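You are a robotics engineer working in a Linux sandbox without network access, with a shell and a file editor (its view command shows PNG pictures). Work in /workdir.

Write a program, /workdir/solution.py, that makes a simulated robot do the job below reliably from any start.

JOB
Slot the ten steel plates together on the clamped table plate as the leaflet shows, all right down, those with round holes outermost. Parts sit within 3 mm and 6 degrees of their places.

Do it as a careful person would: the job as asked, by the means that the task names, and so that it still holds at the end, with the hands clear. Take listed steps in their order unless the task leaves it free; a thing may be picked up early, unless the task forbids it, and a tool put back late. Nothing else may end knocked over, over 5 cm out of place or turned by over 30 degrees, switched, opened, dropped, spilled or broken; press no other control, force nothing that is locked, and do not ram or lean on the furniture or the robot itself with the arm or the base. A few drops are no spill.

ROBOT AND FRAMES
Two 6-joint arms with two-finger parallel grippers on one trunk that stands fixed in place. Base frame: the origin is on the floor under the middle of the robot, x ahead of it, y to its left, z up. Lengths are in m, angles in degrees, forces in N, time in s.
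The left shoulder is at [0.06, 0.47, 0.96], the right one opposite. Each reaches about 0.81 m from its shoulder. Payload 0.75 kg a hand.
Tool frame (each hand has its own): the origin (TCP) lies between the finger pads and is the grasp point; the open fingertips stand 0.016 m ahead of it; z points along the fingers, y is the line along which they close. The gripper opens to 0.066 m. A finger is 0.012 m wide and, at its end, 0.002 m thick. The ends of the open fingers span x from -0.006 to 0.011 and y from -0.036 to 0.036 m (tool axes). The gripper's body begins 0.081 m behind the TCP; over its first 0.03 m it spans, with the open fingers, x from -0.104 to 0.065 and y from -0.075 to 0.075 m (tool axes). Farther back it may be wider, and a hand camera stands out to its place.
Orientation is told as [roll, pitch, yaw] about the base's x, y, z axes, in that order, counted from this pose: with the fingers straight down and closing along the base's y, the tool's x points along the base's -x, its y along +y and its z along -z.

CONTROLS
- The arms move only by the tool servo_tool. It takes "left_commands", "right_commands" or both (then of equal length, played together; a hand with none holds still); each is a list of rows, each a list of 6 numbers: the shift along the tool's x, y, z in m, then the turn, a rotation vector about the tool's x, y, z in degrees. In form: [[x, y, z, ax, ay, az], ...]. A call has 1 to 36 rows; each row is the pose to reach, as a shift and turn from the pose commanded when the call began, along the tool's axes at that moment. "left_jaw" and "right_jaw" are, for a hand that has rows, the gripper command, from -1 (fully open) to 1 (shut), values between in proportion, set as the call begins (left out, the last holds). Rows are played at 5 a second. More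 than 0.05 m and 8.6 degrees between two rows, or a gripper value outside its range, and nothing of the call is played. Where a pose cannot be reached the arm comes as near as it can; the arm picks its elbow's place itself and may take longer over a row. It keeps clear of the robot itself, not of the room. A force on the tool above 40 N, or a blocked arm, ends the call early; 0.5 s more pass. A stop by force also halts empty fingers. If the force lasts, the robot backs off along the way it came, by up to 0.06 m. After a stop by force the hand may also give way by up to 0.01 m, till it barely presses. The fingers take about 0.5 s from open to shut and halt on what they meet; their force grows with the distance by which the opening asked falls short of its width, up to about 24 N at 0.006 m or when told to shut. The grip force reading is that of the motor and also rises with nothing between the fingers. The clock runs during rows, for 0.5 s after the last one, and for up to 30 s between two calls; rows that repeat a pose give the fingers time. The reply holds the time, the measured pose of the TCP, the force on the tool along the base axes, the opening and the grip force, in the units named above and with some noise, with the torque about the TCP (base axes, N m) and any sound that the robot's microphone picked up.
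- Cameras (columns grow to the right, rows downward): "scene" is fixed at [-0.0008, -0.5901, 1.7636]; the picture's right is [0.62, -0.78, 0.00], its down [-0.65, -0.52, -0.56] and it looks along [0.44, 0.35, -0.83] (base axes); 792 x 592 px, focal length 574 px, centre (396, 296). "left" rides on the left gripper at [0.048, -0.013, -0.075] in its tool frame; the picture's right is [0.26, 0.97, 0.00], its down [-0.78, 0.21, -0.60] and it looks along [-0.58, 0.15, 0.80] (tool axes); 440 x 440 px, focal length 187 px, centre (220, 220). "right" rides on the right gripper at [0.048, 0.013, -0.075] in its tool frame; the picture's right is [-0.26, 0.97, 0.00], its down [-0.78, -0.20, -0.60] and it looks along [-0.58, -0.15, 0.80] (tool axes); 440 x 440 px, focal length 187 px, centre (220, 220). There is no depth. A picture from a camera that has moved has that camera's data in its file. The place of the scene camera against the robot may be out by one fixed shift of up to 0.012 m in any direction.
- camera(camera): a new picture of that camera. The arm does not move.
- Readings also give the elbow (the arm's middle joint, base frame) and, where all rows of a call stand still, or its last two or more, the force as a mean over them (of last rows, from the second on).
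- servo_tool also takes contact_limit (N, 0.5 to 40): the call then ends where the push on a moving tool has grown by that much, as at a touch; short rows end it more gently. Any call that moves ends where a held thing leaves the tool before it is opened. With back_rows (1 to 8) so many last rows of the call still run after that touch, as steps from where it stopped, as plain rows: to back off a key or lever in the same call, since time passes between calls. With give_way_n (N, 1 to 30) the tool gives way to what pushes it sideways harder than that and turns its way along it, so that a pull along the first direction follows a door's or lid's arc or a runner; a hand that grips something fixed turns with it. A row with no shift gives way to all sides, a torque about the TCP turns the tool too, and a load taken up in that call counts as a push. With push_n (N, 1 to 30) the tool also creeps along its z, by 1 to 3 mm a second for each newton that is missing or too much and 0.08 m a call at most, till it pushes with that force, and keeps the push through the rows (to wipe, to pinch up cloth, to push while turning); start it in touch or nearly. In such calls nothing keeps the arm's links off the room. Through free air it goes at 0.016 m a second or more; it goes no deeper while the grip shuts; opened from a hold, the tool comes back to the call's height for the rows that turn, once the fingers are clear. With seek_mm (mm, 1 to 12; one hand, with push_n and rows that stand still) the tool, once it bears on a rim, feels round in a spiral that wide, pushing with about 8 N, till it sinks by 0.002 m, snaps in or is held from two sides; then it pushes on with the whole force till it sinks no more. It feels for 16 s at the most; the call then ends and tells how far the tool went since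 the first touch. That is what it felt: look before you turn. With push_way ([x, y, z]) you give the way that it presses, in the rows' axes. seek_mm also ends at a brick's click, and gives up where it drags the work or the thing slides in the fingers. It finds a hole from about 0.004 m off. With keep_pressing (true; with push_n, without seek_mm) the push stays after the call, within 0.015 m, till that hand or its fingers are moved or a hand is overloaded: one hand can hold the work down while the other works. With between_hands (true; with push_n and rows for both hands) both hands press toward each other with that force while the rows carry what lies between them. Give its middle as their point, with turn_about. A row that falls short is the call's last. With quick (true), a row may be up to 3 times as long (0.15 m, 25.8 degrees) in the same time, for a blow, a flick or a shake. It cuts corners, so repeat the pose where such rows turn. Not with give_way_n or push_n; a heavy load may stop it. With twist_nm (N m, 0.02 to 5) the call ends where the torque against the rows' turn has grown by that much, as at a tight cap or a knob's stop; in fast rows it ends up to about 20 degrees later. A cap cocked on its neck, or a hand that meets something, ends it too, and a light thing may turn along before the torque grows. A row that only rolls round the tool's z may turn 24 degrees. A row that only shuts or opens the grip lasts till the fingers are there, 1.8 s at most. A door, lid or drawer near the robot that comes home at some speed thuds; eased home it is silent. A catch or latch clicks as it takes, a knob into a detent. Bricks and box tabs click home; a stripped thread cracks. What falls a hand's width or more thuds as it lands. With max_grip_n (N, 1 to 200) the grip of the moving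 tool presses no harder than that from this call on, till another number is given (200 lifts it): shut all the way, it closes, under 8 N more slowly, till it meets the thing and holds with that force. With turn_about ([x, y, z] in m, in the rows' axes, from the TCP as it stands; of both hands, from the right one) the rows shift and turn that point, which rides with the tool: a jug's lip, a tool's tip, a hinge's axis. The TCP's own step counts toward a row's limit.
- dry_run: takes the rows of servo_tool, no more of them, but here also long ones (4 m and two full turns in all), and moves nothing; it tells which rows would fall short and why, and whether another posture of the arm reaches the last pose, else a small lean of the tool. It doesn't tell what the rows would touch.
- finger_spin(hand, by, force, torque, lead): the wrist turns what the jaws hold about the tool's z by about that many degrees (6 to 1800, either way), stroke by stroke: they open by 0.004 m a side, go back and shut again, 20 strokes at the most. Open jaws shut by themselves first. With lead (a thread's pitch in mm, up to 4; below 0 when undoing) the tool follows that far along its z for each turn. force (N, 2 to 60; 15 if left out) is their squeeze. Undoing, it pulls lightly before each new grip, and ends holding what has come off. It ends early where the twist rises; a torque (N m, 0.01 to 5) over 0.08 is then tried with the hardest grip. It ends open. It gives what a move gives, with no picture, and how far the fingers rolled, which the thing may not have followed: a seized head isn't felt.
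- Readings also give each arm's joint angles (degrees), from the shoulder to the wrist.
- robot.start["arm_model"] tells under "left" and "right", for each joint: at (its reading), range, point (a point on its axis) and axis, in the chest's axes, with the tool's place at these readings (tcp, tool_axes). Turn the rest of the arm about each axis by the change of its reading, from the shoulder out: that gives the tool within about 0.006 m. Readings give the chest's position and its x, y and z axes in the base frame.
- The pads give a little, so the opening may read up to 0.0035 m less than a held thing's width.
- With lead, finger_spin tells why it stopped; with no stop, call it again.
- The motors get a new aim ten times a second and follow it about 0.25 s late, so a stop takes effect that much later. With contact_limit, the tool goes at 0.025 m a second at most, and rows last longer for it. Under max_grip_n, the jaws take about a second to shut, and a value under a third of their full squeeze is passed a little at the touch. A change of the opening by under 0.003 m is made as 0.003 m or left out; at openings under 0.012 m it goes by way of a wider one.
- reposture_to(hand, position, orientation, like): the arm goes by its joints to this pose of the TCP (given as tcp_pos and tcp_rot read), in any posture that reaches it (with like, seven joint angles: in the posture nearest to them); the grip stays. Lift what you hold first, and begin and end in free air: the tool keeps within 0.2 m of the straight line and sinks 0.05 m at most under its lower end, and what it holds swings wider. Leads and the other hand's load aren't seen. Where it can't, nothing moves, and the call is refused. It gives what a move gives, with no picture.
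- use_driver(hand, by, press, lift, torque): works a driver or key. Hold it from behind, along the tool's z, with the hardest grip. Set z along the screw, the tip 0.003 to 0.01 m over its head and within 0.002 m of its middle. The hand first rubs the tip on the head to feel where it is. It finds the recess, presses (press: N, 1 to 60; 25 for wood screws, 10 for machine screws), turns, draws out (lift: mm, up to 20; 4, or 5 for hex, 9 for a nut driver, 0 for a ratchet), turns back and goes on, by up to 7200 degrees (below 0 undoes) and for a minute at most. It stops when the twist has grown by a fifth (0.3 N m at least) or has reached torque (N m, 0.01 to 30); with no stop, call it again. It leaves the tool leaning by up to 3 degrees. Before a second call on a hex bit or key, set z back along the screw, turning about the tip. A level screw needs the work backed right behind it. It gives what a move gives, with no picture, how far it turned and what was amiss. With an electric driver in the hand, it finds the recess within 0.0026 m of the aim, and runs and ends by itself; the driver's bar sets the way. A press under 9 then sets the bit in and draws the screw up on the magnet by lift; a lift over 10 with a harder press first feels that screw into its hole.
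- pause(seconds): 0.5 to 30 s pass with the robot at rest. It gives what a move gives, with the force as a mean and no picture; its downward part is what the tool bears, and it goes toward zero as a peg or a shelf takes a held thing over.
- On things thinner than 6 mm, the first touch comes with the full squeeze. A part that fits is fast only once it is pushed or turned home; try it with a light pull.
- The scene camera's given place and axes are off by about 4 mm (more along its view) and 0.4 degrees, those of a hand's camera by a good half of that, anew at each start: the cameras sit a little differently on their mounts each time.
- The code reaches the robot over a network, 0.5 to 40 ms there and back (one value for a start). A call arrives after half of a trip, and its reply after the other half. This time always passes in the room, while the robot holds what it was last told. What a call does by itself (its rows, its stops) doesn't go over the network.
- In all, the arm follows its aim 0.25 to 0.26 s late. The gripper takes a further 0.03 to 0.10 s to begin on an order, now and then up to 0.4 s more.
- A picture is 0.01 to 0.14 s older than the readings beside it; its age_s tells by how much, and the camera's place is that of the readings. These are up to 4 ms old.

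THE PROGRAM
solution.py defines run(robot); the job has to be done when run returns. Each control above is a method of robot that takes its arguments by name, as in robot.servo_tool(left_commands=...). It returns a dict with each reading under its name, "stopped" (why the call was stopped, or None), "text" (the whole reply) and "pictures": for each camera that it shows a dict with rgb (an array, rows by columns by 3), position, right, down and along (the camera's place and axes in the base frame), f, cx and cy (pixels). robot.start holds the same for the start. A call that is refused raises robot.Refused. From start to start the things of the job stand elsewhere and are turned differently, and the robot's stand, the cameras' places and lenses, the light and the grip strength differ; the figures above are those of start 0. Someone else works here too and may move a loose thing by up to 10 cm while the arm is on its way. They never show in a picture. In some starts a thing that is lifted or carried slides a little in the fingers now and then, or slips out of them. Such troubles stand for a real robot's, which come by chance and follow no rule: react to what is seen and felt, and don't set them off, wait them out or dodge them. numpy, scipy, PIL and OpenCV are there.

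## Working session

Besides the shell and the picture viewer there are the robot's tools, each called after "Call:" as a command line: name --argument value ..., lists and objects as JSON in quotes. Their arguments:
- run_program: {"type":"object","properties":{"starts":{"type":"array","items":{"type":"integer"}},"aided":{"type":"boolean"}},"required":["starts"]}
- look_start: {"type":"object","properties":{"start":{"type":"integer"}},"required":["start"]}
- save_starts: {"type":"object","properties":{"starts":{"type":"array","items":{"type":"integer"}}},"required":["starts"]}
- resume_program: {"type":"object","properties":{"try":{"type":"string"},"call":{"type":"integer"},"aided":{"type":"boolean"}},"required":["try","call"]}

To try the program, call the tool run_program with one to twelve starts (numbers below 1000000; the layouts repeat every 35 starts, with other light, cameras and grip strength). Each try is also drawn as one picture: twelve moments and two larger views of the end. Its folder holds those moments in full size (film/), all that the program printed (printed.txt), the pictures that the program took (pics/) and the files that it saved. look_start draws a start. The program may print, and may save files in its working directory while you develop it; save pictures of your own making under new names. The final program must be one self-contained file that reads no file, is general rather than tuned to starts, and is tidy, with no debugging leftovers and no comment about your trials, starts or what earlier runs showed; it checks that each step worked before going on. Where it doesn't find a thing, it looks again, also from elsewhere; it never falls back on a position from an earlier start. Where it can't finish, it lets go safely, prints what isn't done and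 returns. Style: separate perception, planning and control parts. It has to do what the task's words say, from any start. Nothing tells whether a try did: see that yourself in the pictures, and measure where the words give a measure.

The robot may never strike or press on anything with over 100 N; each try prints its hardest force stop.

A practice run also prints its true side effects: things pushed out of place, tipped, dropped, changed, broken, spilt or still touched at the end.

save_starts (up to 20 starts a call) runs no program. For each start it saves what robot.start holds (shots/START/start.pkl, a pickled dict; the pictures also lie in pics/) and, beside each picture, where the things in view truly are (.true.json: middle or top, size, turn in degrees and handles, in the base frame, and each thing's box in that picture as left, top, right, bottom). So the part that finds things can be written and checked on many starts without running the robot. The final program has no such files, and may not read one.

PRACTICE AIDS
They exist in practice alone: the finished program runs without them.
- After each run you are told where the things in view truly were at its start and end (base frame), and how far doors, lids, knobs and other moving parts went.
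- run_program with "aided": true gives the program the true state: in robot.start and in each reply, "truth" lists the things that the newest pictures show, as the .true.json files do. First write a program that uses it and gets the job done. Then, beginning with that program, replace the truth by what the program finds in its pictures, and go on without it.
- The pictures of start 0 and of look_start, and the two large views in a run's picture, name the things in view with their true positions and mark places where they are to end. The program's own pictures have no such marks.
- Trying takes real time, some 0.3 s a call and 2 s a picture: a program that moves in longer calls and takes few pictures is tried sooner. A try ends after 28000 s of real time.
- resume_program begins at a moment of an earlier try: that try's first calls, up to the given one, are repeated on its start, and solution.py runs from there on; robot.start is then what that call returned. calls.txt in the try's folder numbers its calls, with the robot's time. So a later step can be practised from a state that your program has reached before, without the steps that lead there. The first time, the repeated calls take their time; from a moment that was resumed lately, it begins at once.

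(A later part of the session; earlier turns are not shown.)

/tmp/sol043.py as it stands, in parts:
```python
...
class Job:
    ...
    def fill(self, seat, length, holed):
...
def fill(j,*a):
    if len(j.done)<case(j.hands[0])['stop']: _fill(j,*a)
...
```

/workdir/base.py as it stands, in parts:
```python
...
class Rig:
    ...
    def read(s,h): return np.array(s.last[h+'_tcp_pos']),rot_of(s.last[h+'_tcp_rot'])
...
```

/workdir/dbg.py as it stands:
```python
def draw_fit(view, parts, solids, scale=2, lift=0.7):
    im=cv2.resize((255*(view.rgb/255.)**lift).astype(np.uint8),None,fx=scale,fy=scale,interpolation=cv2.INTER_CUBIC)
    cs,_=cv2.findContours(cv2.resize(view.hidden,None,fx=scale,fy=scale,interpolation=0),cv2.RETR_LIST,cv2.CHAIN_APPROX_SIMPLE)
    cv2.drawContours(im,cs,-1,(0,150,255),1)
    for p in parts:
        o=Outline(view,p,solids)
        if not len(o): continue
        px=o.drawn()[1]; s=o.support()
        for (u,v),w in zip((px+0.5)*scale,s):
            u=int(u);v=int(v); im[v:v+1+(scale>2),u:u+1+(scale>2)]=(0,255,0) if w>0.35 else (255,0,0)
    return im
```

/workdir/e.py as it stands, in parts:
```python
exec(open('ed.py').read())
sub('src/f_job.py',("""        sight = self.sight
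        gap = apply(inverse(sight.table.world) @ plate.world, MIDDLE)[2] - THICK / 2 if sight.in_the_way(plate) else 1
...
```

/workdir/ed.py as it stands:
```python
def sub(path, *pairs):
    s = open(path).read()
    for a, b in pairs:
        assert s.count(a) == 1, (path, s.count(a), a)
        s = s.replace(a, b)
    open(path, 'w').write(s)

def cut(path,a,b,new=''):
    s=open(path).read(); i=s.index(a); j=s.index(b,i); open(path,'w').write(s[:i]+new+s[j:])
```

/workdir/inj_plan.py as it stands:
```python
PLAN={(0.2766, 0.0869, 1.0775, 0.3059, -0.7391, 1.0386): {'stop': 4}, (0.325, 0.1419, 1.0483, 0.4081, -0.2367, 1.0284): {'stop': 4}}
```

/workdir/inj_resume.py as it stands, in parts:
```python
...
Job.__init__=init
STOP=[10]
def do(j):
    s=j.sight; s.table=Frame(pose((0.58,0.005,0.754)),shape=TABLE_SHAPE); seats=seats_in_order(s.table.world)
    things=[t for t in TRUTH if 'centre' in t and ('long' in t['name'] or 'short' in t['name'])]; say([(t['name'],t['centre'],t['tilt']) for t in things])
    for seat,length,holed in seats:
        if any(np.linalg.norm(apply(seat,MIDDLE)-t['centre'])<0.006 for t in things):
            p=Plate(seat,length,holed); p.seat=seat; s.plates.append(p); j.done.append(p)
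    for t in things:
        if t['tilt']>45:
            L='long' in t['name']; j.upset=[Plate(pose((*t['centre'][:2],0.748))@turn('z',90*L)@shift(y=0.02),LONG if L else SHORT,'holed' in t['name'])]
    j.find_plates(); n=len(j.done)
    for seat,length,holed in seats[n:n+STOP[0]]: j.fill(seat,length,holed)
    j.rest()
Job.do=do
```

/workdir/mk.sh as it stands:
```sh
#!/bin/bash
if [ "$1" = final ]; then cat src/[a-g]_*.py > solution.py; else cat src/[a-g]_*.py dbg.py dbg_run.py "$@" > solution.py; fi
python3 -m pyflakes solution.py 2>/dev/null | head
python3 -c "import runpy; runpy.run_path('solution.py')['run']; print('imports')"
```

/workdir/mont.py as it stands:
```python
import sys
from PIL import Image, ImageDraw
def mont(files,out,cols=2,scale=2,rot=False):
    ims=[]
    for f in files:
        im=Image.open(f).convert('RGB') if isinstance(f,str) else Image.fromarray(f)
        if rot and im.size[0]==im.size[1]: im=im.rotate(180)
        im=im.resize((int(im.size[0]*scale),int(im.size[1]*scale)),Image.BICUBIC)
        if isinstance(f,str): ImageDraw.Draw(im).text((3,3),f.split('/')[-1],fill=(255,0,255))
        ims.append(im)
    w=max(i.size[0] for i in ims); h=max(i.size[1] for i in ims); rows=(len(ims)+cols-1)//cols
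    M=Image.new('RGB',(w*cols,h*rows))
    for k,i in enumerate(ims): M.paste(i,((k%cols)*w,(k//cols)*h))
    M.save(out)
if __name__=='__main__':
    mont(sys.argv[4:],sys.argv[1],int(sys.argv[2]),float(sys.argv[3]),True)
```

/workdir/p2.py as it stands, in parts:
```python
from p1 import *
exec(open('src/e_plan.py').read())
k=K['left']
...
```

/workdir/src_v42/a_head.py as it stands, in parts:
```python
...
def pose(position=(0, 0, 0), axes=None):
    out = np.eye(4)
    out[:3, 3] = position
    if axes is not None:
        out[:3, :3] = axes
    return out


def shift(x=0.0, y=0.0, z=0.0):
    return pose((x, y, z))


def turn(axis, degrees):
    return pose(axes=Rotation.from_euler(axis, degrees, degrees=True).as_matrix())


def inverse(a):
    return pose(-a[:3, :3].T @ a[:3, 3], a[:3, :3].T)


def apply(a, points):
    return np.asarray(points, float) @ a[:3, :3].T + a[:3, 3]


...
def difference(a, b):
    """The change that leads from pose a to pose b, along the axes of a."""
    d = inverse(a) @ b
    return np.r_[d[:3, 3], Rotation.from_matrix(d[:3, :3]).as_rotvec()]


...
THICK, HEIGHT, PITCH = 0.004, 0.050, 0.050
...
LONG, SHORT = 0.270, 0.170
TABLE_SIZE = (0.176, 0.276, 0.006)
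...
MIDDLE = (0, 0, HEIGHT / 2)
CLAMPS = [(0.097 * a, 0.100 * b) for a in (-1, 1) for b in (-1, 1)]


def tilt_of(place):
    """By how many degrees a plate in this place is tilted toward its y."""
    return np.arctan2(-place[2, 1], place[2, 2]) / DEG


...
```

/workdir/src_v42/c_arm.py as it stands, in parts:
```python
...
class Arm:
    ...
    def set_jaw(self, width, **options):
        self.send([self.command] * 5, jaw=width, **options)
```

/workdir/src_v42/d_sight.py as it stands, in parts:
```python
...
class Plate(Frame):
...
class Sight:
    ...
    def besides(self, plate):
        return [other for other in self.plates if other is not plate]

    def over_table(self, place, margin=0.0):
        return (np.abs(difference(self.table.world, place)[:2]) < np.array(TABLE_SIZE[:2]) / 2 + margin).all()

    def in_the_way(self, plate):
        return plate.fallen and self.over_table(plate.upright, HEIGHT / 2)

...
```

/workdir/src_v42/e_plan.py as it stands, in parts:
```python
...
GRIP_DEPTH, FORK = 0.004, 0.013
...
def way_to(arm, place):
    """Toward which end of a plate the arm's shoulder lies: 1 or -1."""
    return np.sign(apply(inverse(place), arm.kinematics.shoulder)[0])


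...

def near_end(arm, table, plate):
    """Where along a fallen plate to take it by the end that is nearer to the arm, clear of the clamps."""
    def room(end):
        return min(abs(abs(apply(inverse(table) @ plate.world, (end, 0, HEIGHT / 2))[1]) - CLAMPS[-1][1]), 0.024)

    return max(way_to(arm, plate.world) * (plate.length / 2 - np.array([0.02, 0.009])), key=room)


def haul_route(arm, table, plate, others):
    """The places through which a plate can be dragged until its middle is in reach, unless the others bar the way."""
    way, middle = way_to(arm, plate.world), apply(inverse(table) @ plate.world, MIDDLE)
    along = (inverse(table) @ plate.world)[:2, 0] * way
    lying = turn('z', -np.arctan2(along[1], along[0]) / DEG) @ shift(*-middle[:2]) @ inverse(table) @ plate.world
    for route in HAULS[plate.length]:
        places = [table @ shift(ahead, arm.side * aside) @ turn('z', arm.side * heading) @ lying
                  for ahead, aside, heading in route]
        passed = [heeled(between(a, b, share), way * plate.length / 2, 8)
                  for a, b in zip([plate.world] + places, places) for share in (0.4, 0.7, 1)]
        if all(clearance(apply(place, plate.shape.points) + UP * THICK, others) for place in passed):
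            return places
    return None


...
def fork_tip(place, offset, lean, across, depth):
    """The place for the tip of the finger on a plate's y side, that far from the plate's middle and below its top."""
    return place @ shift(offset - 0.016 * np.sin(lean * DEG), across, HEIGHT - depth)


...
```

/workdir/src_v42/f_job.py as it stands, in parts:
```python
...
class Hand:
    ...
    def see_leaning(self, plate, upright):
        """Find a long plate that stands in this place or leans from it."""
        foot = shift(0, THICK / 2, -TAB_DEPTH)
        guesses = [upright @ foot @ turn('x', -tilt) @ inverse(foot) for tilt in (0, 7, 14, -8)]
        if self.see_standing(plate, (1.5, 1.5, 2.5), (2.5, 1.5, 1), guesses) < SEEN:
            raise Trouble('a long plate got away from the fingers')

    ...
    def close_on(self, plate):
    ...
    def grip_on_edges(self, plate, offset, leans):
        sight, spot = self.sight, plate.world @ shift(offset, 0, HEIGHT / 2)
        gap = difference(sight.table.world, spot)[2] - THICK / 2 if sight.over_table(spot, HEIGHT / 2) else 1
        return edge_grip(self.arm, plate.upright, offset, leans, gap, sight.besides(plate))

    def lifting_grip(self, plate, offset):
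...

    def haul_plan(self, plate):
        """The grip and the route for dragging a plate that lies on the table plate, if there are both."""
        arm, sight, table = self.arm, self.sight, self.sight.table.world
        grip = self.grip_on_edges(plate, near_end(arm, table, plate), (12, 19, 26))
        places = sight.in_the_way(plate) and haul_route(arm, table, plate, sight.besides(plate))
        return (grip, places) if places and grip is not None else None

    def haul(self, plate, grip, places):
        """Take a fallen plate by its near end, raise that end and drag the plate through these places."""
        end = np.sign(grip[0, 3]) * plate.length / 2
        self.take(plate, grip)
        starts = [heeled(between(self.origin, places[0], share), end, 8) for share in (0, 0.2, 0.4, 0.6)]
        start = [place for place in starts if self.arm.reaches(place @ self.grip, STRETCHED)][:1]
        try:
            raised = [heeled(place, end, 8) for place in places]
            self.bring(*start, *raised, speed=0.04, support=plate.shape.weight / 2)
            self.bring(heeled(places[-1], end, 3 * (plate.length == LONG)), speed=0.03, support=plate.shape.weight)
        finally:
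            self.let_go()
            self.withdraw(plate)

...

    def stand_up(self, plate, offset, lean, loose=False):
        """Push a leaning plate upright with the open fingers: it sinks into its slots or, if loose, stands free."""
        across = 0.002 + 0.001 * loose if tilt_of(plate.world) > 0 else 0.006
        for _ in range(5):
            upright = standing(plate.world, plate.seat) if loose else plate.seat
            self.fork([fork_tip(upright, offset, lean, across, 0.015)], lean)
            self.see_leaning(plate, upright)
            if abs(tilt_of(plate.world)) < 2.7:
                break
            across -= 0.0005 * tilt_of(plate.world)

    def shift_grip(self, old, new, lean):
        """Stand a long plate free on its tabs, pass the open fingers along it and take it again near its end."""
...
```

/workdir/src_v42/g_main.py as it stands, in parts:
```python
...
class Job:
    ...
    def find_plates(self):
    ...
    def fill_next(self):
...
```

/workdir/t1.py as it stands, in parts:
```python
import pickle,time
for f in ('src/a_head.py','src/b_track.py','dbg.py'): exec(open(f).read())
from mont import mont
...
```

```bash
cd /workdir && cat > e1.py <<'E'
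exec(open('ed.py').read())
sub('src/a_head.py',("CLAMPS = [(0.097 * a, 0.100 * b) for a in (-1, 1) for b in (-1, 1)]\n",
"CLAMPS_ASIDE, RACK_BAR_ASIDE = 0.100, 0.205\nCLAMPS = [(0.097 * a, CLAMPS_ASIDE * b) for a in (-1, 1) for b in (-1, 1)]\n"))
cut('src/e_plan.py','def near_end(','def haul_route','''def near_ends(arm, table, plate):
    """Where along a fallen plate to take it by its end near the arm. Clear of the clamps and the rack comes first."""
    def room(end):
        aside = abs(apply(inverse(table) @ plate.world, (end, 0, HEIGHT / 2))[1])
        return min(abs(aside - CLAMPS_ASIDE), abs(aside - RACK_BAR_ASIDE), 0.024)

    ends = way_to(arm, plate.world) * (plate.length / 2 - np.array([0.02, 0.009, 0.035, 0.048]))
    return sorted(ends, key=room, reverse=True)


''')
cut('src/f_job.py','    def haul_plan(','    def haul(','''    def haul_plan(self, plate):
        """The grip and the route for dragging a plate that lies on the table plate, if there are both."""
        arm, sight, table = self.arm, self.sight, self.sight.table.world
        places = sight.in_the_way(plate) and haul_route(arm, table, plate, sight.besides(plate))
        grips = (self.grip_on_edges(plate, end, (12, 19, 26)) for end in near_ends(arm, table, plate))
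        return places and next(((grip, places) for grip in grips if grip is not None), None)

''')
sub('src/f_job.py',("def stand_up(self, plate, offset, lean, loose=False):","def stand_up(self, plate, offset, lean, loose=False, depth=0.015):"),
("fork_tip(upright, offset, lean, across, 0.015)], lean)","fork_tip(upright, offset, lean, across, depth)], lean)"),
("""        self.see_leaning(plate, upright)
        self.close_on(plate)
""","""        self.see_leaning(plate, upright)
        if tilt_of(plate.world) > 6:
            self.arm.set_jaw(FORK)
            self.stand_up(plate, new, lean, loose=True, depth=0.021)
        self.close_on(plate)
"""))
E
cat ed.py; python3 e1.py; diff -r src_v42 src; cat plan.py inj7.py
```

```text
def sub(path, *pairs):
    s = open(path).read()
    for a, b in pairs:
        assert s.count(a) == 1, (path, s.count(a), a)
        s = s.replace(a, b)
    open(path, 'w').write(s)

def cut(path,a,b,new=''):
    s=open(path).read(); i=s.index(a); j=s.index(b,i); open(path,'w').write(s[:i]+new+s[j:])
diff -r src_v42/a_head.py src/a_head.py
82c82,83
< CLAMPS = [(0.097 * a, 0.100 * b) for a in (-1, 1) for b in (-1, 1)]
---
> CLAMPS_ASIDE, RACK_BAR_ASIDE = 0.100, 0.205
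> CLAMPS = [(0.097 * a, CLAMPS_ASIDE * b) for a in (-1, 1) for b in (-1, 1)]
diff -r src_v42/e_plan.py src/e_plan.py
121,122c121,122
< def near_end(arm, table, plate):
<     """Where along a fallen plate to take it by the end that is nearer to the arm, clear of the clamps."""
---
> def near_ends(arm, table, plate):
>     """Where along a fallen plate to take it by its end near the arm. Clear of the clamps and the rack comes first."""
124c124,125
<         return min(abs(abs(apply(inverse(table) @ plate.world, (end, 0, HEIGHT / 2))[1]) - CLAMPS[-1][1]), 0.024)
---
>         aside = abs(apply(inverse(table) @ plate.world, (end, 0, HEIGHT / 2))[1])
>         return min(abs(aside - CLAMPS_ASIDE), abs(aside - RACK_BAR_ASIDE), 0.024)
126c127,128
<     return max(way_to(arm, plate.world) * (plate.length / 2 - np.array([0.02, 0.009])), key=room)
---
>     ends = way_to(arm, plate.world) * (plate.length / 2 - np.array([0.02, 0.009, 0.035, 0.048]))
>     return sorted(ends, key=room, reverse=True)
diff -r src_v42/f_job.py src/f_job.py
291d290
<         grip = self.grip_on_edges(plate, near_end(arm, table, plate), (12, 19, 26))
293c292,293
<         return (grip, places) if places and grip is not None else None
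---
>         grips = (self.grip_on_edges(plate, end, (12, 19, 26)) for end in near_ends(arm, table, plate))
>         return places and next(((grip, places) for grip in grips if grip is not None), None)
400c400
<     def stand_up(self, plate, offset, lean, loose=False):
---
>     def stand_up(self, plate, offset, lean, loose=False, depth=0.015):
405c405
<             self.fork([fork_tip(upright, offset, lean, across, 0.015)], lean)
---
>             self.fork([fork_tip(upright, offset, lean, across, depth)], lean)
420a421,423
>         if tilt_of(plate.world) > 6:
>             self.arm.set_jaw(FORK)
>             self.stand_up(plate, new, lean, loose=True, depth=0.021)
import pickle,sys
P=eval(sys.argv[1]); out={}
for n,c in P.items():
    s=pickle.load(open('shots/%d/start.pkl'%n,'rb')); out[tuple(s['left_tcp_pos'])+tuple(s['right_tcp_pos'])]=c
open('inj_plan.py','w').write('PLAN=%r\n'%out); print(out)
# injected drops over the table; the case is chosen by the start's tcps (see PLAN): n:(height,across,tilt)
ONCE={}
def case(h):
    return min(PLAN.items(),key=lambda e:np.linalg.norm(np.array(e[0])-np.r_[h.sight.robot.start['left_tcp_pos'],h.sight.robot.start['right_tcp_pos']]))[1]
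def drop(h):
    say('INJECT drop',h.place[:3,3],tilt_of(h.place)); h.arm.set_jaw(0.013); h.arm.set_jaw(0); raise Trouble('injected drop')
_sd=Hand.set_down
def sd(h,spot,across,bend):
    n=len(h.sight.slotted); c=case(h)
    if isinstance(c.get(n),tuple) and n not in ONCE:
        ONCE[n]=1; h.descend(lambda t: perched(spot,t,c[n][1],c[n][0]),c[n][2],bend); drop(h)
    _sd(h,spot,across,bend)
Hand.set_down=sd
_pl=Hand.pass_level
def pl(h,place,level,tol):
    n=len(h.sight.slotted); c=case(h)
    if isinstance(c.get(n),tuple) and n not in ONCE:
        ONCE[n]=1; p=shift(z=h.sight.table.world[2,3]+c[n][0]-place[2,3],y=c[n][1])@righted(place); h.bring(in_reach(h.arm,p,h.grip,c[n][2])); drop(h)
    _pl(h,place,level,tol)
Hand.pass_level=pl
_open=Job.open_seats.fget
Job.open_seats=property(lambda j: _open(j) if len(j.done)<case(j.hands[0])['stop'] else [])
_cl=Hand.check_lift
def cl(h,start):
    _cl(h,start); n=len(h.sight.slotted); c=case(h)
    if isinstance(c.get(n),int) and n not in ONCE and not h.plate.parked:
        ONCE[n]=1; w=c[n]*side_to(h.arm,start); say('INJECT topple',n,c[n]); plate=h.plate
        base=shift(z=0.030)@h.origin@shift(y=w*0.007)
        if plate.length==LONG and not h.arm.can_raise(h.loads()): h.steer(tilting(h.arm,base@shift(y=w*0.001,z=0.004)),touching=True)
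        else: h.bring(in_reach(h.arm,base@turn('x',-w*7),h.grip),speed=0.03,touching=True)
        say('   tilt',tilt_of(h.place))
        h.sight.update_hands(); plate.attach(None); h.plate=None; h.arm.set_jaw(OPEN); h.arm.loads=[]
        h.rise(plate.world,0.05,speed=0.08)
        raise Trouble('injected drop')
Hand.check_lift=cl
_ca=Hand.carry
def ca(h,place,*a):
    n=len(h.sight.slotted); c=case(h)
    if isinstance(c.get(n),float) and n not in ONCE and h.span==THICK:
        ONCE[n]=1; _ca(h,between(h.origin,place,c[n]),*[x*c[n] for x in a[:1]]); drop(h)
    _ca(h,place,*a)
Hand.carry=ca
```

```bash
cd /workdir && python3 - <<'E'
exec(open('ed.py').read())
sub('inj_resume.py',("    for seat,length,holed in seats[n:n+STOP[0]]: j.fill(seat,length,holed)\n","    j.seats=seats\n    while j.open_seats and len(j.done)<STOP[0]: j.fill_next()\n"),("STOP=[10]","STOP=[4]"))
E
./mk.sh inj_resume.py
```

```text
imports
```

Call:
resume_program --try "048_start215" --call 251 --aided true

```text
start 215: the program ran to its end; ended at 2712 s after 353 calls; force stops 2, the hardest at 53 N; side effects: none; picture: runs/053_start215/film.png
truly, at the start (base frame, m): long holed plate middle [0.606, 0.31, 0.77], turned -90.0 degrees; long plain rib middle [0.502, 0.31, 0.77], turned -90.0 degrees; long plain rib middle [0.658, 0.31, 0.77], turned -90.0 degrees; long holed plate middle [0.554, 0.31, 0.77], turned -90.0 degrees; short holed plate middle [0.58, -0.277, 0.773], turned 0.0 degrees; short plain rib middle [0.58, -0.185, 0.773], turned 0.0 degrees; short plain rib middle [0.58, -0.231, 0.773], turned 0.0 degrees; short plain rib middle [0.58, -0.323, 0.773], turned 0.0 degrees; short plain rib middle [0.58, -0.415, 0.773], turned 0.0 degrees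; short holed plate middle [0.58, -0.369, 0.773], turned 0.0 degrees
truly, at the end (base frame, m): long holed plate middle [0.675, 0.211, 0.761], turned -107.0 degrees; long plain rib middle [0.555, 0.005, 0.776], turned -90.0 degrees; long plain rib middle [0.605, 0.005, 0.776], turned -90.0 degrees; long holed plate middle [0.554, 0.31, 0.77], turned -90.0 degrees; short holed plate middle [0.58, -0.277, 0.773], turned 0.0 degrees; short plain rib middle [0.58, -0.185, 0.773], turned 0.0 degrees; short plain rib middle [0.58, -0.231, 0.773], turned 0.0 degrees; short plain rib middle [0.58, -0.323, 0.773], turned 0.0 degrees; short plain rib middle [0.58, -0.415, 0.773], turned 0.0 degrees; short holed plate middle [0.58, -0.369, 0.773], turned 0.0 degrees
Looking again, since the left arm was stopped: stopped in row 10 (left hand): the held thing left the tool; the commanded pose is now the measured one
Looking again, since the left arm was stopped: stopped in row 21 (left hand): the held thing left the tool; the commanded pose is now the measured one
Looking again, since the left arm was stopped: stopped in row 1 (left hand): the force on the tool passed its limit at 53 N (the readings are from after the stop); the commanded pose is now the measured one
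Looking again, since the left hand did not get hold of the plate
Looking again, since a fallen plate is hemmed in or out of reach
Giving up, since a fallen plate is hemmed in or out of reach
Not done: 8 plates are not slotted in, and 0 are not right down.
```

```bash
cd /workdir; grep -v "^    0.17 \|surprise\|nudge\|> retreat\|^left_\|^right_\|> take_stock\|> find_pl\|> straighten\|FAULT\|^\[(" runs/053_start215/log.txt | sed -e 's/ off \[[^]]*\]//' -e 's/ tabs \[\[.*\]\]//' | cut -c1-165 | sed -n 1,110p
```

```text
start keys ['stopped', 'text', 'time_s', 'left_tcp_pos', 'left_tcp_rot', 'left_wrist_force', 'left_moment', 'left_width', 'left_gripper_force', 'left_joint angles', 
SURVEY False table [0. 0. 0. 0. 0. 0.]
    0.27 True STRAY [553.8 310.1 748.5] yaw 90.0 holes 0.72 [0.67 0.74 0.69 0.73 0.   0.   0.   0.  ]
    0.27 False STRAY [604.9   5.1 754. ] yaw 90.0 holes 0.08 [0.68 0.61 0.51 0.61 0.67 0.53 0.35 0.57]
SURVEY False table [0. 0. 0. 0. 0. 0.]
    0.27 True  [668.2  94.3 760.5] yaw 85.2 holes 0.54 [0.59 0.62 0.57 0.57 0.6  0.15 0.25 0.  ]
    0.27 True STRAY [553.9 310.  748.3] yaw 90.0 holes 0.73 [0.69 0.74 0.7  0.72 0.   0.   0.   0.  ]
SURVEY False table [0. 0. 0. 0. 0. 0.]
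    0.27 True  [668.1  94.5 760.6] yaw 85.1 holes 0.54 [0.6  0.61 0.58 0.57 0.6  0.11 0.26 0.   0.62 0.48 0.57 0.   0.42 0.  ]
    0.27 True STRAY [553.9 310.1 748.3] yaw 90.0 holes 0.73 [0.68 0.74 0.7  0.72 0.   0.   0.   0.   0.74 0.6  0.71 0.   0.   0.  ]
SURVEY False table [0. 0. 0. 0. 0. 0.]
    0.27 True  [668.4  94.4 760.4] yaw 85.0 holes 0.54 [0.6  0.6  0.54 0.58 0.6  0.12 0.28 0.   0.63 0.52 0.56 0.   0.43 0.  ]
    0.27 False  [718.8  91.  739. ] yaw 82.1 holes 0.16 [0.34 0.62 0.34 0.43 0.18 0.63 0.34 0.   0.28 0.27 0.44 0.   0.23 0.  ]
SURVEY False table [0. 0. 0. 0. 0. 0.]
    0.27 True  [668.5  94.5 760.3] yaw 85.1 holes 0.54 [0.62 0.61 0.53 0.57 0.61 0.1  0.37 0.   0.62 0.54 0.56 0.   0.39 0.   0.54 0.44 0.63 0.6  0.28 0.   0.   0.53
    0.27 False  [718.9  89.1 738.7] yaw 82.4 holes 0.16 [0.35 0.62 0.34 0.4  0.16 0.6  0.36 0.   0.28 0.26 0.43 0.   0.26 0.   0.43 0.24 0.25 0.41 0.4  0.   0.   0.3
SURVEY False table [0. 0. 0. 0. 0. 0.]
    0.27 True  [668.5  94.5 760.4] yaw 85.1 holes 0.54 [0.61 0.61 0.54 0.57 0.6  0.1  0.37 0.   0.62 0.53 0.56 0.   0.37 0.   0.56 0.45 0.64 0.6  0.28 0.   0.   0.53
    0.27 False  [718.4  85.5 738.8] yaw 82.6 holes 0.15 [0.37 0.63 0.33 0.41 0.16 0.62 0.35 0.   0.29 0.31 0.42 0.   0.22 0.   0.44 0.18 0.24 0.43 0.39 0.   0.   0.3
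=== plate [0.67 0.09 0.76] to [0.5  0.01 0.75] call 53
> haul c53
> reach_for c53
   go l [ 1.8  0.6  0.8  0.1 -0.2 -0. ] q [ 25.  66.  29.   4.  67. 106.] F [-3.8, 1.7, 2.5] w 0.066
      plate moved [ 0.3 -0.1  0.   0.1  0.1  0.2] sup [0.71] ERR [ 0.5  0.  -0.2] yaw 0.2 tilt 91.1/91
   go l [-1.  -0.2  0.4 -0.1  0.3  0.1] q [ 25.  67.  31.   4.  64. 107.] F [5.4, -2.4, 2.3] w 0.066
      plate moved [ 0.1  0.3 -0.   0.   0.   0.1] sup [0.68] ERR [ 0.5 -0.1  0.1] yaw 0.2 tilt 91.1/91
   go l [-2.4  0.8 -5.   0.2  0.5 -0.1] q [ 26.  67.  36.   4.  59. 106.] F [8.2, -3.5, 0.1] w 0.066
> close_on c59
#24 c61 GLANCE [ 0.8  1.1 -0.3 -0.   0.3  0.1] sup 0.43
   STOPPED call 62 time_s: 1049.3
> let_go c62
> withdraw c63
   go l [ -2.3   2.  -14.1   0.8   1.   -0.3] q [ 25.  59.  38.  -6.  68. 110.] F [-1.4, -0.1, -4.6] w 0.0632
PRINT Looking again, since the left arm was stopped: stopped in row 10 (left hand): the held thing left the tool; the commanded pose is now the measured one
   go l [ -4.3  -0.1 -23.2   0.8   1.8  -0.4] q [ 25.  59.  31.  -5.  77. 109.] F [-10.7, 5.4, -1.2] w 0.0632
SURVEY False table [0. 0. 0. 0. 0. 0.]
    0.27 True  [670.6 116.8 760.9] yaw 84.3 holes 0.55 [0.63 0.61 0.61 0.56 0.59 0.37 0.   0.  ]
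    0.27 False  [712.6  41.6 738.2] yaw 82.0 holes 0.22 [0.46 0.61 0.44 0.43 0.29 0.52 0.39 0.25]
SURVEY False table [0. 0. 0. 0. 0. 0.]
    0.27 True  [670.8 116.9 760.7] yaw -95.6 holes 0.55 [0.62 0.6  0.58 0.58 0.59 0.44 0.   0.  ]
    0.27 False  [719.4  90.9 738.3] yaw 82.1 holes 0.20 [0.34 0.58 0.43 0.48 0.2  0.51 0.31 0.  ]
SURVEY False table [0. 0. 0. 0. 0. 0.]
    0.27 True  [670.5 116.9 760.9] yaw 84.1 holes 0.57 [0.64 0.62 0.61 0.58 0.58 0.42 0.   0.   0.64 0.52 0.57 0.   0.3  0.  ]
    0.27 False  [719.4  90.5 738.2] yaw 82.0 holes 0.20 [0.35 0.57 0.42 0.48 0.22 0.5  0.32 0.   0.4  0.3  0.5  0.   0.23 0.  ]
SURVEY False table [0. 0. 0. 0. 0. 0.]
    0.27 True  [670.5 116.9 760.9] yaw 84.2 holes 0.57 [0.64 0.62 0.61 0.58 0.59 0.38 0.   0.   0.65 0.52 0.58 0.   0.33 0.  ]
    0.27 False  [718.3  85.6 738.6] yaw 82.1 holes 0.20 [0.4  0.56 0.43 0.45 0.2  0.49 0.29 0.   0.39 0.31 0.5  0.   0.3  0.  ]
SURVEY False table [0. 0. 0. 0. 0. 0.]
    0.27 True  [670.6 116.9 760.8] yaw 84.2 holes 0.56 [0.64 0.62 0.61 0.58 0.59 0.36 0.   0.   0.64 0.51 0.56 0.   0.36 0.   0.56 0.59 0.63 0.6  0.   0.   0.   0.43
    0.27 False  [719.3  89.2 738.3] yaw 82.3 holes 0.21 [0.37 0.55 0.45 0.45 0.2  0.49 0.3  0.   0.38 0.3  0.52 0.   0.23 0.   0.4  0.1  0.42 0.48 0.31 0.   0.   0.3
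SURVEY False table [0. 0. 0. 0. 0. 0.]
    0.27 True  [670.6 116.9 760.8] yaw -95.8 holes 0.56 [0.63 0.6  0.59 0.58 0.6  0.44 0.   0.   0.63 0.53 0.57 0.   0.35 0.   0.56 0.6  0.63 0.6  0.   0.   0.   0.4
    0.27 False  [719.   89.6 738.4] yaw 82.7 holes 0.21 [0.37 0.56 0.44 0.45 0.18 0.46 0.3  0.   0.39 0.34 0.54 0.   0.27 0.   0.39 0.   0.42 0.49 0.25 0.   0.   0.3
> reach_for c128
   go l [ 1.4 -1.6  4.5 -0.1 -0.7 -0.1] q [ 27.  61.  36.  28.  68. 107.] F [-6.9, 3.5, 1.3] w 0.0201
      plate moved [ 0.4  0.   0.2  0.2  0.1 -0. ] sup [0.76] ERR [-0.   0.4 -0. ] yaw -0.0 tilt 7.8/8
   go l [-0.1  0.3  0.2  0.1  0.   0.2] q [ 26.  63.  36.  29.  67. 107.] F [-18.0, 8.5, 1.7] w 0.0201
      plate moved [-0.  -0.   0.1  0.   0.   0. ] sup [0.78] ERR [0.  0.4 0.1] yaw -0.0 tilt 7.8/8
   go l [ 1.3 -0.4  2.6 -0.1 -0.3 -0.1] q [ 26.  65.  35.  29.  66. 106.] F [-15.7, 7.6, 1.2] w 0.0201
> stand_up c135
   go l [-0.5  0.6 -1.1 -0.   0.2  0.1] q [ 27.  65.  36.  24.  63. 107.] F [9.0, -4.3, 0.9] w 0.0133
      plate moved [ 0.3  0.8  0.  -7.4 -0.  -0. ] sup [0.7  0.76] ERR [ 0.3  0.3 -0.2] yaw -0.0 tilt 0.6/0
> withdraw c138
   go l [-1.2 -0.9 -0.7 -0.1 -0.  -0.2] q [ 27.  62.  33.  23.  67. 109.] F [0.0, 0.1, -5.1] w 0.0173
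   go l [ 0.9  1.3  0.  -0.1  0.1  0.1] q [ 28.  59.  30.  22.  72. 111.] F [3.9, -1.4, -4.0] w 0.0173
=== plate [0.67 0.12 0.76] to [0.5  0.01 0.75] call 145
> haul c145
> reach_for c145
   go l [ 3.2 -1.1  1.  -0.2 -0.6 -0.1] q [ 19.  65.  29.   6.  72. 100.] F [-17.5, 5.2, -0.3] w 0.066
      plate moved [ 0.2 -0.8  0.1 -0.  -0.1  0.1] sup [0.72] ERR [ 0.7 -0.1 -0.5] yaw 0.1 tilt 91.2/91
   go l [ 3.5 -0.   4.5 -0.3 -0.7  0.2] q [ 19.  68.  28.   6.  71. 100.] F [-13.2, 4.0, 2.7] w 0.066
      plate moved [-0.1 -0.1  0.1 -0.1 -0.  -0.1] sup [0.72] ERR [ 0.6  0.  -0.6] yaw 0.1 tilt 91.1/91
   go l [ 1.  -0.1  2.   0.1 -0.1  0. ] q [19. 67. 33.  6. 67. 99.] F [21.5, -7.5, -3.3] w 0.066
> close_on c151
#56 c153 GLANCE [-0.   0.2 -0.8  0.4 -0.1  0.4] sup 0.66
   STOPPED call 154 time_s: 1714.8
> let_go c154
> withdraw c155
   go l [ -3.7   1.3 -12.4   0.6   1.4  -0.2] q [ 13.  44.  65.  -3.  60. 105.] F [-0.2, -0.1, -6.1] w 0.0632
PRINT Looking again, since the left arm was stopped: stopped in row 21 (left hand): the held thing left the tool; the commanded pose is now the measured one
   go l [-1.4  0.4 -8.6  0.4  1.   0.2] q [ 13.  41.  60.  -3.  69. 104.] F [4.8, -0.1, -3.6] w 0.0632
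SURVEY False table [0. 0. 0. 0. 0. 0.]
    0.27 True  [666.6 216.4 762.5] yaw -90.6 holes 0.55 [0.61 0.58 0.6  0.59 0.53 0.   0.   0.  ]
    0.27 True STRAY [553.5 309.8 748.8] yaw 90.0 holes 0.72 [0.69 0.73 0.66 0.71 0.   0.   0.   0.  ]
SURVEY True table [0. 0. 0. 0. 0. 0.]
    0.27 True  [666.7 216.3 762.5] yaw -90.8 holes 0.56 [0.63 0.58 0.61 0.6  0.52 0.   0.   0.  ]
    0.27 True  [677.4 220.3 747.8] yaw -86.1 holes 0.35 [0.5  0.33 0.44 0.52 0.09 0.   0.   0.  ]
> reach_for c188
   go l [ 0.3 -1.7  6.7 -0.4 -0.8  0. ] q [ 27.  60.  37.  28.  67. 107.] F [-5.4, 2.4, 2.8] w 0.0201
      plate moved [ 0.2  0.1  0.2  0.3  0.  -0. ] sup [0.77] ERR [-0.1  0.3 -0. ] yaw -0.0 tilt 7.7/8
   go l [ 1.1 -0.8  5.  -0.3 -0.4  0.2] q [ 26.  62.  37.  29.  66. 107.] F [-8.6, 4.1, 2.2] w 0.0201
      plate moved [ 0.   0.  -0.   0.1 -0.   0.1] sup [0.76] ERR [-0.1  0.3 -0. ] yaw 0.0 tilt 7.7/8
   go l [ 0.3  0.8  1.  -0.2  0.1  0. ] q [ 26.  64.  37.  29.  65. 105.] F [3.7, -1.6, 2.8] w 0.0201
> stand_up c195
   go l [ 0.4  0.5  1.9 -0.2  0.1  0. ] q [ 26.  65.  37.  28.  62. 104.] F [-6.9, 3.1, -0.2] w 0.0129
      plate moved [ 0.3  0.1 -0.2  2.3 -0.   0. ] sup [0.68 0.75] ERR [-0.2  0.3 -0.2] yaw 0.0 tilt 2.3/2
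> withdraw c198
   go l [ 0.1 -2.   2.6 -0.  -0.3 -0.2] q [ 27.  62.  34.  27.  66. 107.] F [-0.8, -0.4, -5.0] w 0.017
   go l [ 0.9 -0.6  7.2 -0.2 -0.6  0.1] q [ 27.  59.  30.  25.  71. 110.] F [-2.6, 1.6, -4.5] w 0.017
=== plate [0.67 0.22 0.76] to [0.5  0.01 0.75] call 205
> pick_up c205
> reach_for c205
   go l [-0.1  1.8 -0.2  0.1  0.2  0.2] q [ 27.  65.  31.  -8.  74. -63.] F [-16.4, 7.7, 1.1] w 0.066
      plate moved [ 0.   0.4  0.1  0.2 -0.  -0.1] sup [0.75] ERR [-0.4 -0.3  0.8] yaw 0.2 tilt 90.2/90
   go l [ 0.  -0.8  1.4 -0.  -0.4  0.1] q [ 27.  66.  31.  -8.  71. -63.] F [5.2, -2.0, 2.5] w 0.066
      plate moved [ 0.1 -0.2  0.   0.1  0.   0. ] sup [0.74] ERR [-0.4 -0.4  0.6] yaw 0.2 tilt 90.3/90
   go l [-1.4  0.8  7.8  0.1 -0.  -0.2] q [ 27.  66.  35.  -9.  67. -62.] F [6.3, -4.1, 16.8] w 0.066
> close_on c211
   STOPPED call 212 time_s: 1886.5
PRINT Looking again, since the left arm was stopped: stopped in row 1 (left hand): the force on the tool passed its limit at 53 N (the readings are from after the st
```

```bash
cd /workdir && sed -n '/^class Survey/,$p' src/d_sight.py; grep -n "STOPPED call 62" -A22 runs/053_start215/log.txt | head -12; ls runs/053_start215/f02[2-7]*
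```

```text
class Survey:
    """Finds the loose plates anew, from several pictures of the hands' cameras.

    The places where plates were last seen are tried as well, and so are those where an upset one may have got to.
    """
    COUNTS = {LONG: len(LONG_SEATS), SHORT: len(SHORT_SEATS)}

    def __init__(self, sight, upset):
        self.sight, self.upset = sight, upset
        self.hints = [plate for plate in sight.loose + upset if plate.likely]
        self.views, self.guesses = [], []
        sight.plates = list(sight.slotted)

    def add_view(self, arm):
        sight = self.sight
        if not sight.look([arm]):
            return
        view, hand = sight.views[0], Frame(sight.hands[arm].local)
        hand.expected, hand.covariance = sight.hands[arm].expected, sight.hands[arm].covariance
        view.frame = Frame(sight.cameras[arm].local, hand)
        self.views.append(view)
        levels = [plate.world[2, 3] for plate in sight.loose
                  if plate.likely and not plate.fallen and not sight.over_table(plate.world)]
        candidates = plate_candidates(view, np.median(levels or sight.table.world[2, 3] - TAB_DEPTH))
        for plate in candidates + [Plate(hint.world, hint.length) for hint in self.hints]:
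            if not any(map(plate.overlaps, sight.slotted)) and not any(map(plate.matches, sight.loose)):
                plate.expect(plate.local, spread((7, 3, 3), (0.7, 0.3, 1.0)))
                Fit([view], [plate], [plate], self.solids(plate)).search()
                self.guesses.append(plate)
        view.maps.clear()
        self.update()

    def add_fallen(self):
        """Try whether an upset plate has toppled: onto what it stood on, onto the others' tops or off to the bench."""
        landings = [(TAB_DEPTH, 0, 0), (HEIGHT, 0, 0), (-2 * TAB_DEPTH, 0.04, 0), (-2 * TAB_DEPTH, -0.1, 0)]
        landings += [(TAB_DEPTH, 0.025, skew) for skew in (-18, -9, 9, 18)]
        places = best_distinct([(0, upset) for upset in self.upset], Plate.matches, len(self.upset))
        for upset, (level, slide, skew), way in product(places, landings, (-90, 90)):
            place = upset.upright @ turn('z', skew)
            place[2, 3] = self.sight.table.world[2, 3] + level
            plate = Plate(place @ turn('x', way) @ shift(z=slide), upset.length, upset.holed)
            plate.expect(plate.local, about(MIDDLE, spread((10, 6, 18), (5, 4, 1.5))))
            views = sorted(self.views, key=lambda view: len(Outline(view, plate, self.solids(plate))))[-3:]
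            Fit(views, [plate], [plate], self.solids(plate)).search()
            self.guesses.append(plate)
            for view in set(self.views) - set(views):
                view.maps.clear()
        self.update()

    def update(self):
        sight = self.sight
        for _ in range(2):
            self.choose()
            Fit(self.views, sight.parts, [view.frame.parent for view in self.views] + sight.loose, sight.parts).refine()

    def solids(self, plate):
        return [plate] + [other for other in self.sight.plates if not plate.overlaps(other)]

    def refit(self, plate):
        """Fit a guess to all pictures; it may be off by a slot, or lean. Returns its evidence and support."""
        def score(place):
            plate.local = place
            return evidence(self.views, plate, self.solids(plate))

        def seen(place):
            plate.local = place
            return support(self.views, [plate], self.solids(plate))

        def fitted(place, degrees):
            plate.expect(place, about((0, 0, HEIGHT), spread(5, degrees)))
            Fit(self.views, [plate], [plate], self.solids(plate)).refine((3, 2, 1.5))
            return plate.local

        def in_step(place):
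            return max((place @ shift(count * PITCH) for count in (0, -1, 1)), key=score)

        if plate.fallen:
            return score(fitted(in_step(plate.local), 2)), seen(plate.local)
        yaw = np.arctan2(plate.local[1, 0], plate.local[0, 0]) / DEG
        upright = pose(apply(plate.local, (0, 0, HEIGHT))) @ turn('z', yaw) @ shift(z=-HEIGHT)
        best = fitted(in_step(upright), (0.7, 0.2, 1))
        if any(map(plate.overlaps, self.upset)) and 0.25 < seen(best) < 0.55:
            leans = [best @ shift(z=HEIGHT) @ turn('x', lean) @ shift(z=-HEIGHT) for lean in (-9, -5, 5, 9)]
            leaning = fitted(max(leans, key=score), (3, 2, 2))
            if seen(leaning) > seen(best) + 0.08:
                best = leaning
        return score(best), seen(best)

    def choose(self):
        """Keep as many guesses as there are plates: those that all pictures bear out best, stray ones last."""
        fits = {plate: self.refit(plate) for plate in self.guesses}
        fits = {plate: fit for plate, fit in fits.items() if not (plate.fallen and self.sight.taken_up(plate))}
        self.guesses = [plate for plate, (value, _) in fits.items() if value > 0]
        by_chance = np.clip(0.35 - 0.005 * len(self.views), 0.28, 0.33)
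        ranked = [(value * (2 * seen) ** 3 if plate.fallen else value, plate) for plate, (value, seen) in fits.items()
                  if value > (90 if plate.fallen else 10) and seen > by_chance + 0.1 * plate.fallen]
        found = best_distinct(ranked, Plate.overlaps, len(ranked))
        for plate in found:
            plate.likely = plate.fallen or sum(map(plate.abreast, found)) > 1 or any(map(plate.overlaps, self.hints))
        strays = [plate for plate in found if not plate.likely and fits[plate][1] > SEEN]
        chosen = self.sight.slotted + [plate for plate in found if plate.likely] + strays
        self.sight.plates = [plate for length, count in self.COUNTS.items()
                             for plate in [plate for plate in chosen if plate.length == length][:count]]

    def holes(self, plate):
        """How well the pictures show round holes in a plate. It counts as well if they were seen there before."""
        plate.set_holed(True)
        seen = []
        for view in self.views:
            eye = apply(inverse(plate.world), view.frame.world[:3, 3])
            if abs(eye[1]) > 0.3 * np.linalg.norm(eye):
                outline = Outline(view, plate, self.sight.parts, 1.5)
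                seen += list(outline.support()[plate.shape.loop[outline.index] > 0])
        return sum(seen) / (len(seen) + 10) + 0.12 * any(hint.holed and hint.matches(plate) for hint in self.hints)

    def complete(self):
        """Whether all plates are found in two pictures each, and the holed ones clearly told from the rest."""
        sight, clear = self.sight, True
        for length, count in self.COUNTS.items():
            plates = [plate for plate in sight.plates if plate.length == length]
            holes = [self.holes(plate) if plate in sight.loose else float(plate.holed) for plate in plates]
            plain, holed = sorted([0] * 3 + holes)[-3:-1]
            for plate, seen in zip(plates, holes):
                plate.set_holed(seen >= max(holed, 0.22))
            clear &= len(plates) == count and holed > max(1.4 * plain, 0.22)
        sightings = [sum(support([view], [plate], sight.parts) > SEEN for view in self.views) for plate in sight.loose]
        return clear and min(sightings, default=2) >= 2 and all(plate.likely for plate in sight.loose)
92:   STOPPED call 62 time_s: 1049.3
93-left_tcp_pos: [0.6481, 0.2161, 0.8064]
94-left_tcp_rot: [-17.1, 0.3, 83.6]
95-left_wrist_force: [-13.5, 6.7, 0.1]
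96-left_moment: [-0.17, -0.18, -0.03]
97-left_width: 0.0
98-left_gripper_force: 22.9
99-left_joint angles: [24.9, 60.3, 0.0, 41.2, -5.7, 62.2, 110.5]
100-left_elbow: [0.3228, 0.348, 1.0568]
101-right_tcp_pos: [0.3987, -0.3035, 0.9857]
102-right_tcp_rot: [-0.8, 1.1, 29.3]
103-right_wrist_force: [-0.5, -0.
runs/053_start215/f022_left.jpg
runs/053_start215/f023_left.jpg
runs/053_start215/f024_left.jpg
runs/053_start215/f025_left.jpg
runs/053_start215/f025_right.jpg
runs/053_start215/f026_left.jpg
runs/053_start215/f027_left.jpg
```

```bash
cd /workdir && R=runs/053_start215; python3 mont.py v/a.png 2 0.8 $R/f024_left.jpg $R/f056_left.jpg
```

```text
(no output)
```

View /workdir/v/a.png

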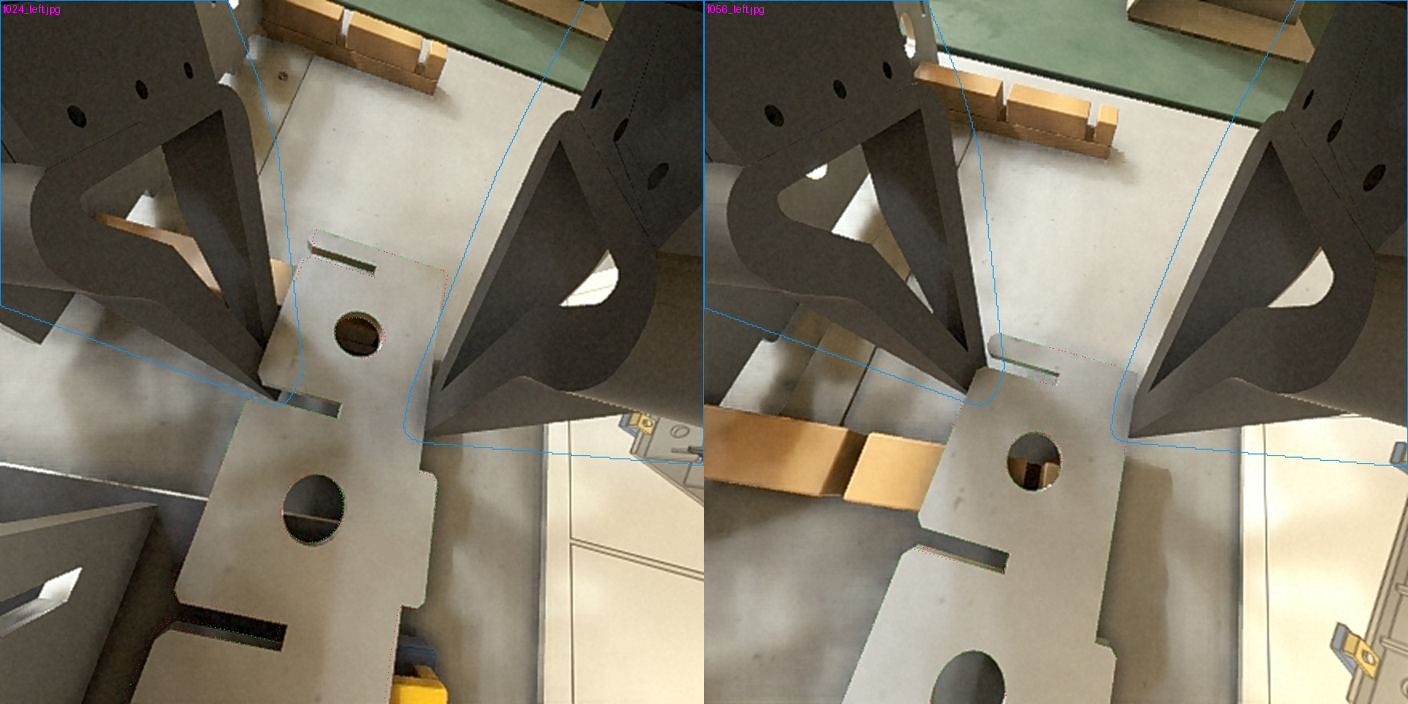

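```bash
cd /workdir && cat > e1.py <<'E'
exec(open('ed.py').read())
sub('src/d_sight.py',("""    def in_the_way(self, plate):
""","""    def over_bar(self, place):
        ahead, aside = difference(self.table.world, place)[:2]
        return abs(ahead) < TABLE_SIZE[0] / 2 + HEIGHT / 2 and abs(aside - RACK_BAR_ASIDE) < 0.016

    def in_the_way(self, plate):
"""))
sub('src/f_job.py',("""        sight, spot = self.sight, plate.world @ shift(offset, 0, HEIGHT / 2)
""","""        sight, spot = self.sight, plate.world @ shift(offset, 0, HEIGHT / 2)
        if sight.over_bar(spot):
            return None
"""),
("""        places = sight.in_the_way(plate) and haul_route(arm, table, plate, sight.besides(plate))
""","""        near = sight.over_table(plate.upright, plate.length / 3)
        places = near and haul_route(arm, table, plate, sight.besides(plate))
"""))
sub('inj_resume.py',("    j.find_plates(); n","""    s.plates+=[Plate(pose((*t['centre'][:2],0.748))@turn('z',90),LONG) for t in things if 'long' in t['name'] and t['tilt']<9 and t['centre'][1]>0.29]
    j.find_plates(); n"""))
E
python3 e1.py; ./mk.sh inj_resume.py
```

```text
imports
```

Call:
resume_program --try "048_start215" --call 251 --aided true

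```text
start 215: the program ran to its end; ended at 1092 s after 204 calls; force stops 0; side effects: none; picture: runs/054_start215/film.png
truly, at the start (base frame, m): long holed plate middle [0.606, 0.31, 0.77], turned -90.0 degrees; long plain rib middle [0.502, 0.31, 0.77], turned -90.0 degrees; long plain rib middle [0.658, 0.31, 0.77], turned -90.0 degrees; long holed plate middle [0.554, 0.31, 0.77], turned -90.0 degrees; short holed plate middle [0.58, -0.277, 0.773], turned 0.0 degrees; short plain rib middle [0.58, -0.185, 0.773], turned 0.0 degrees; short plain rib middle [0.58, -0.231, 0.773], turned 0.0 degrees; short plain rib middle [0.58, -0.323, 0.773], turned 0.0 degrees; short plain rib middle [0.58, -0.415, 0.773], turned 0.0 degrees; short holed plate middle [0.58, -0.369, 0.773], turned 0.0 degrees
truly, at the end (base frame, m): long holed plate middle [0.665, 0.113, 0.763], turned -104.0 degrees; long plain rib middle [0.555, 0.005, 0.776], turned -90.0 degrees; long plain rib middle [0.605, 0.005, 0.776], turned -90.0 degrees; long holed plate middle [0.554, 0.31, 0.77], turned -90.0 degrees; short holed plate middle [0.58, -0.277, 0.773], turned 0.0 degrees; short plain rib middle [0.58, -0.185, 0.773], turned 0.0 degrees; short plain rib middle [0.58, -0.231, 0.773], turned 0.0 degrees; short plain rib middle [0.58, -0.323, 0.773], turned 0.0 degrees; short plain rib middle [0.58, -0.415, 0.773], turned 0.0 degrees; short holed plate middle [0.58, -0.369, 0.773], turned 0.0 degrees
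Looking again, since the left arm was stopped: stopped in row 10 (left hand): the held thing left the tool; the commanded pose is now the measured one
Looking again, since the left arm was stopped: stopped in row 4 (left hand): the held thing left the tool; the commanded pose is now the measured one
Looking again, since a fallen plate is hemmed in or out of reach
Looking again, since a fallen plate is hemmed in or out of reach
Looking again, since a fallen plate is hemmed in or out of reach
Giving up, since a fallen plate is hemmed in or out of reach
Not done: 8 plates are not slotted in, and 0 are not right down.
```

```bash
cd /workdir && python3 plan.py "{1:{0:1,'stop':1},2:{0:(0.02,0.0,22),'stop':1},3:{4:1,5:-1,'stop':6},4:{4:-1,5:(0.062,0.0,25),'stop':6},6:{1:0.5,'stop':2},8:{4:0.5,5:1,'stop':6}}" >/dev/null; ./mk.sh inj_plan.py inj7.py
```

```text
imports
```

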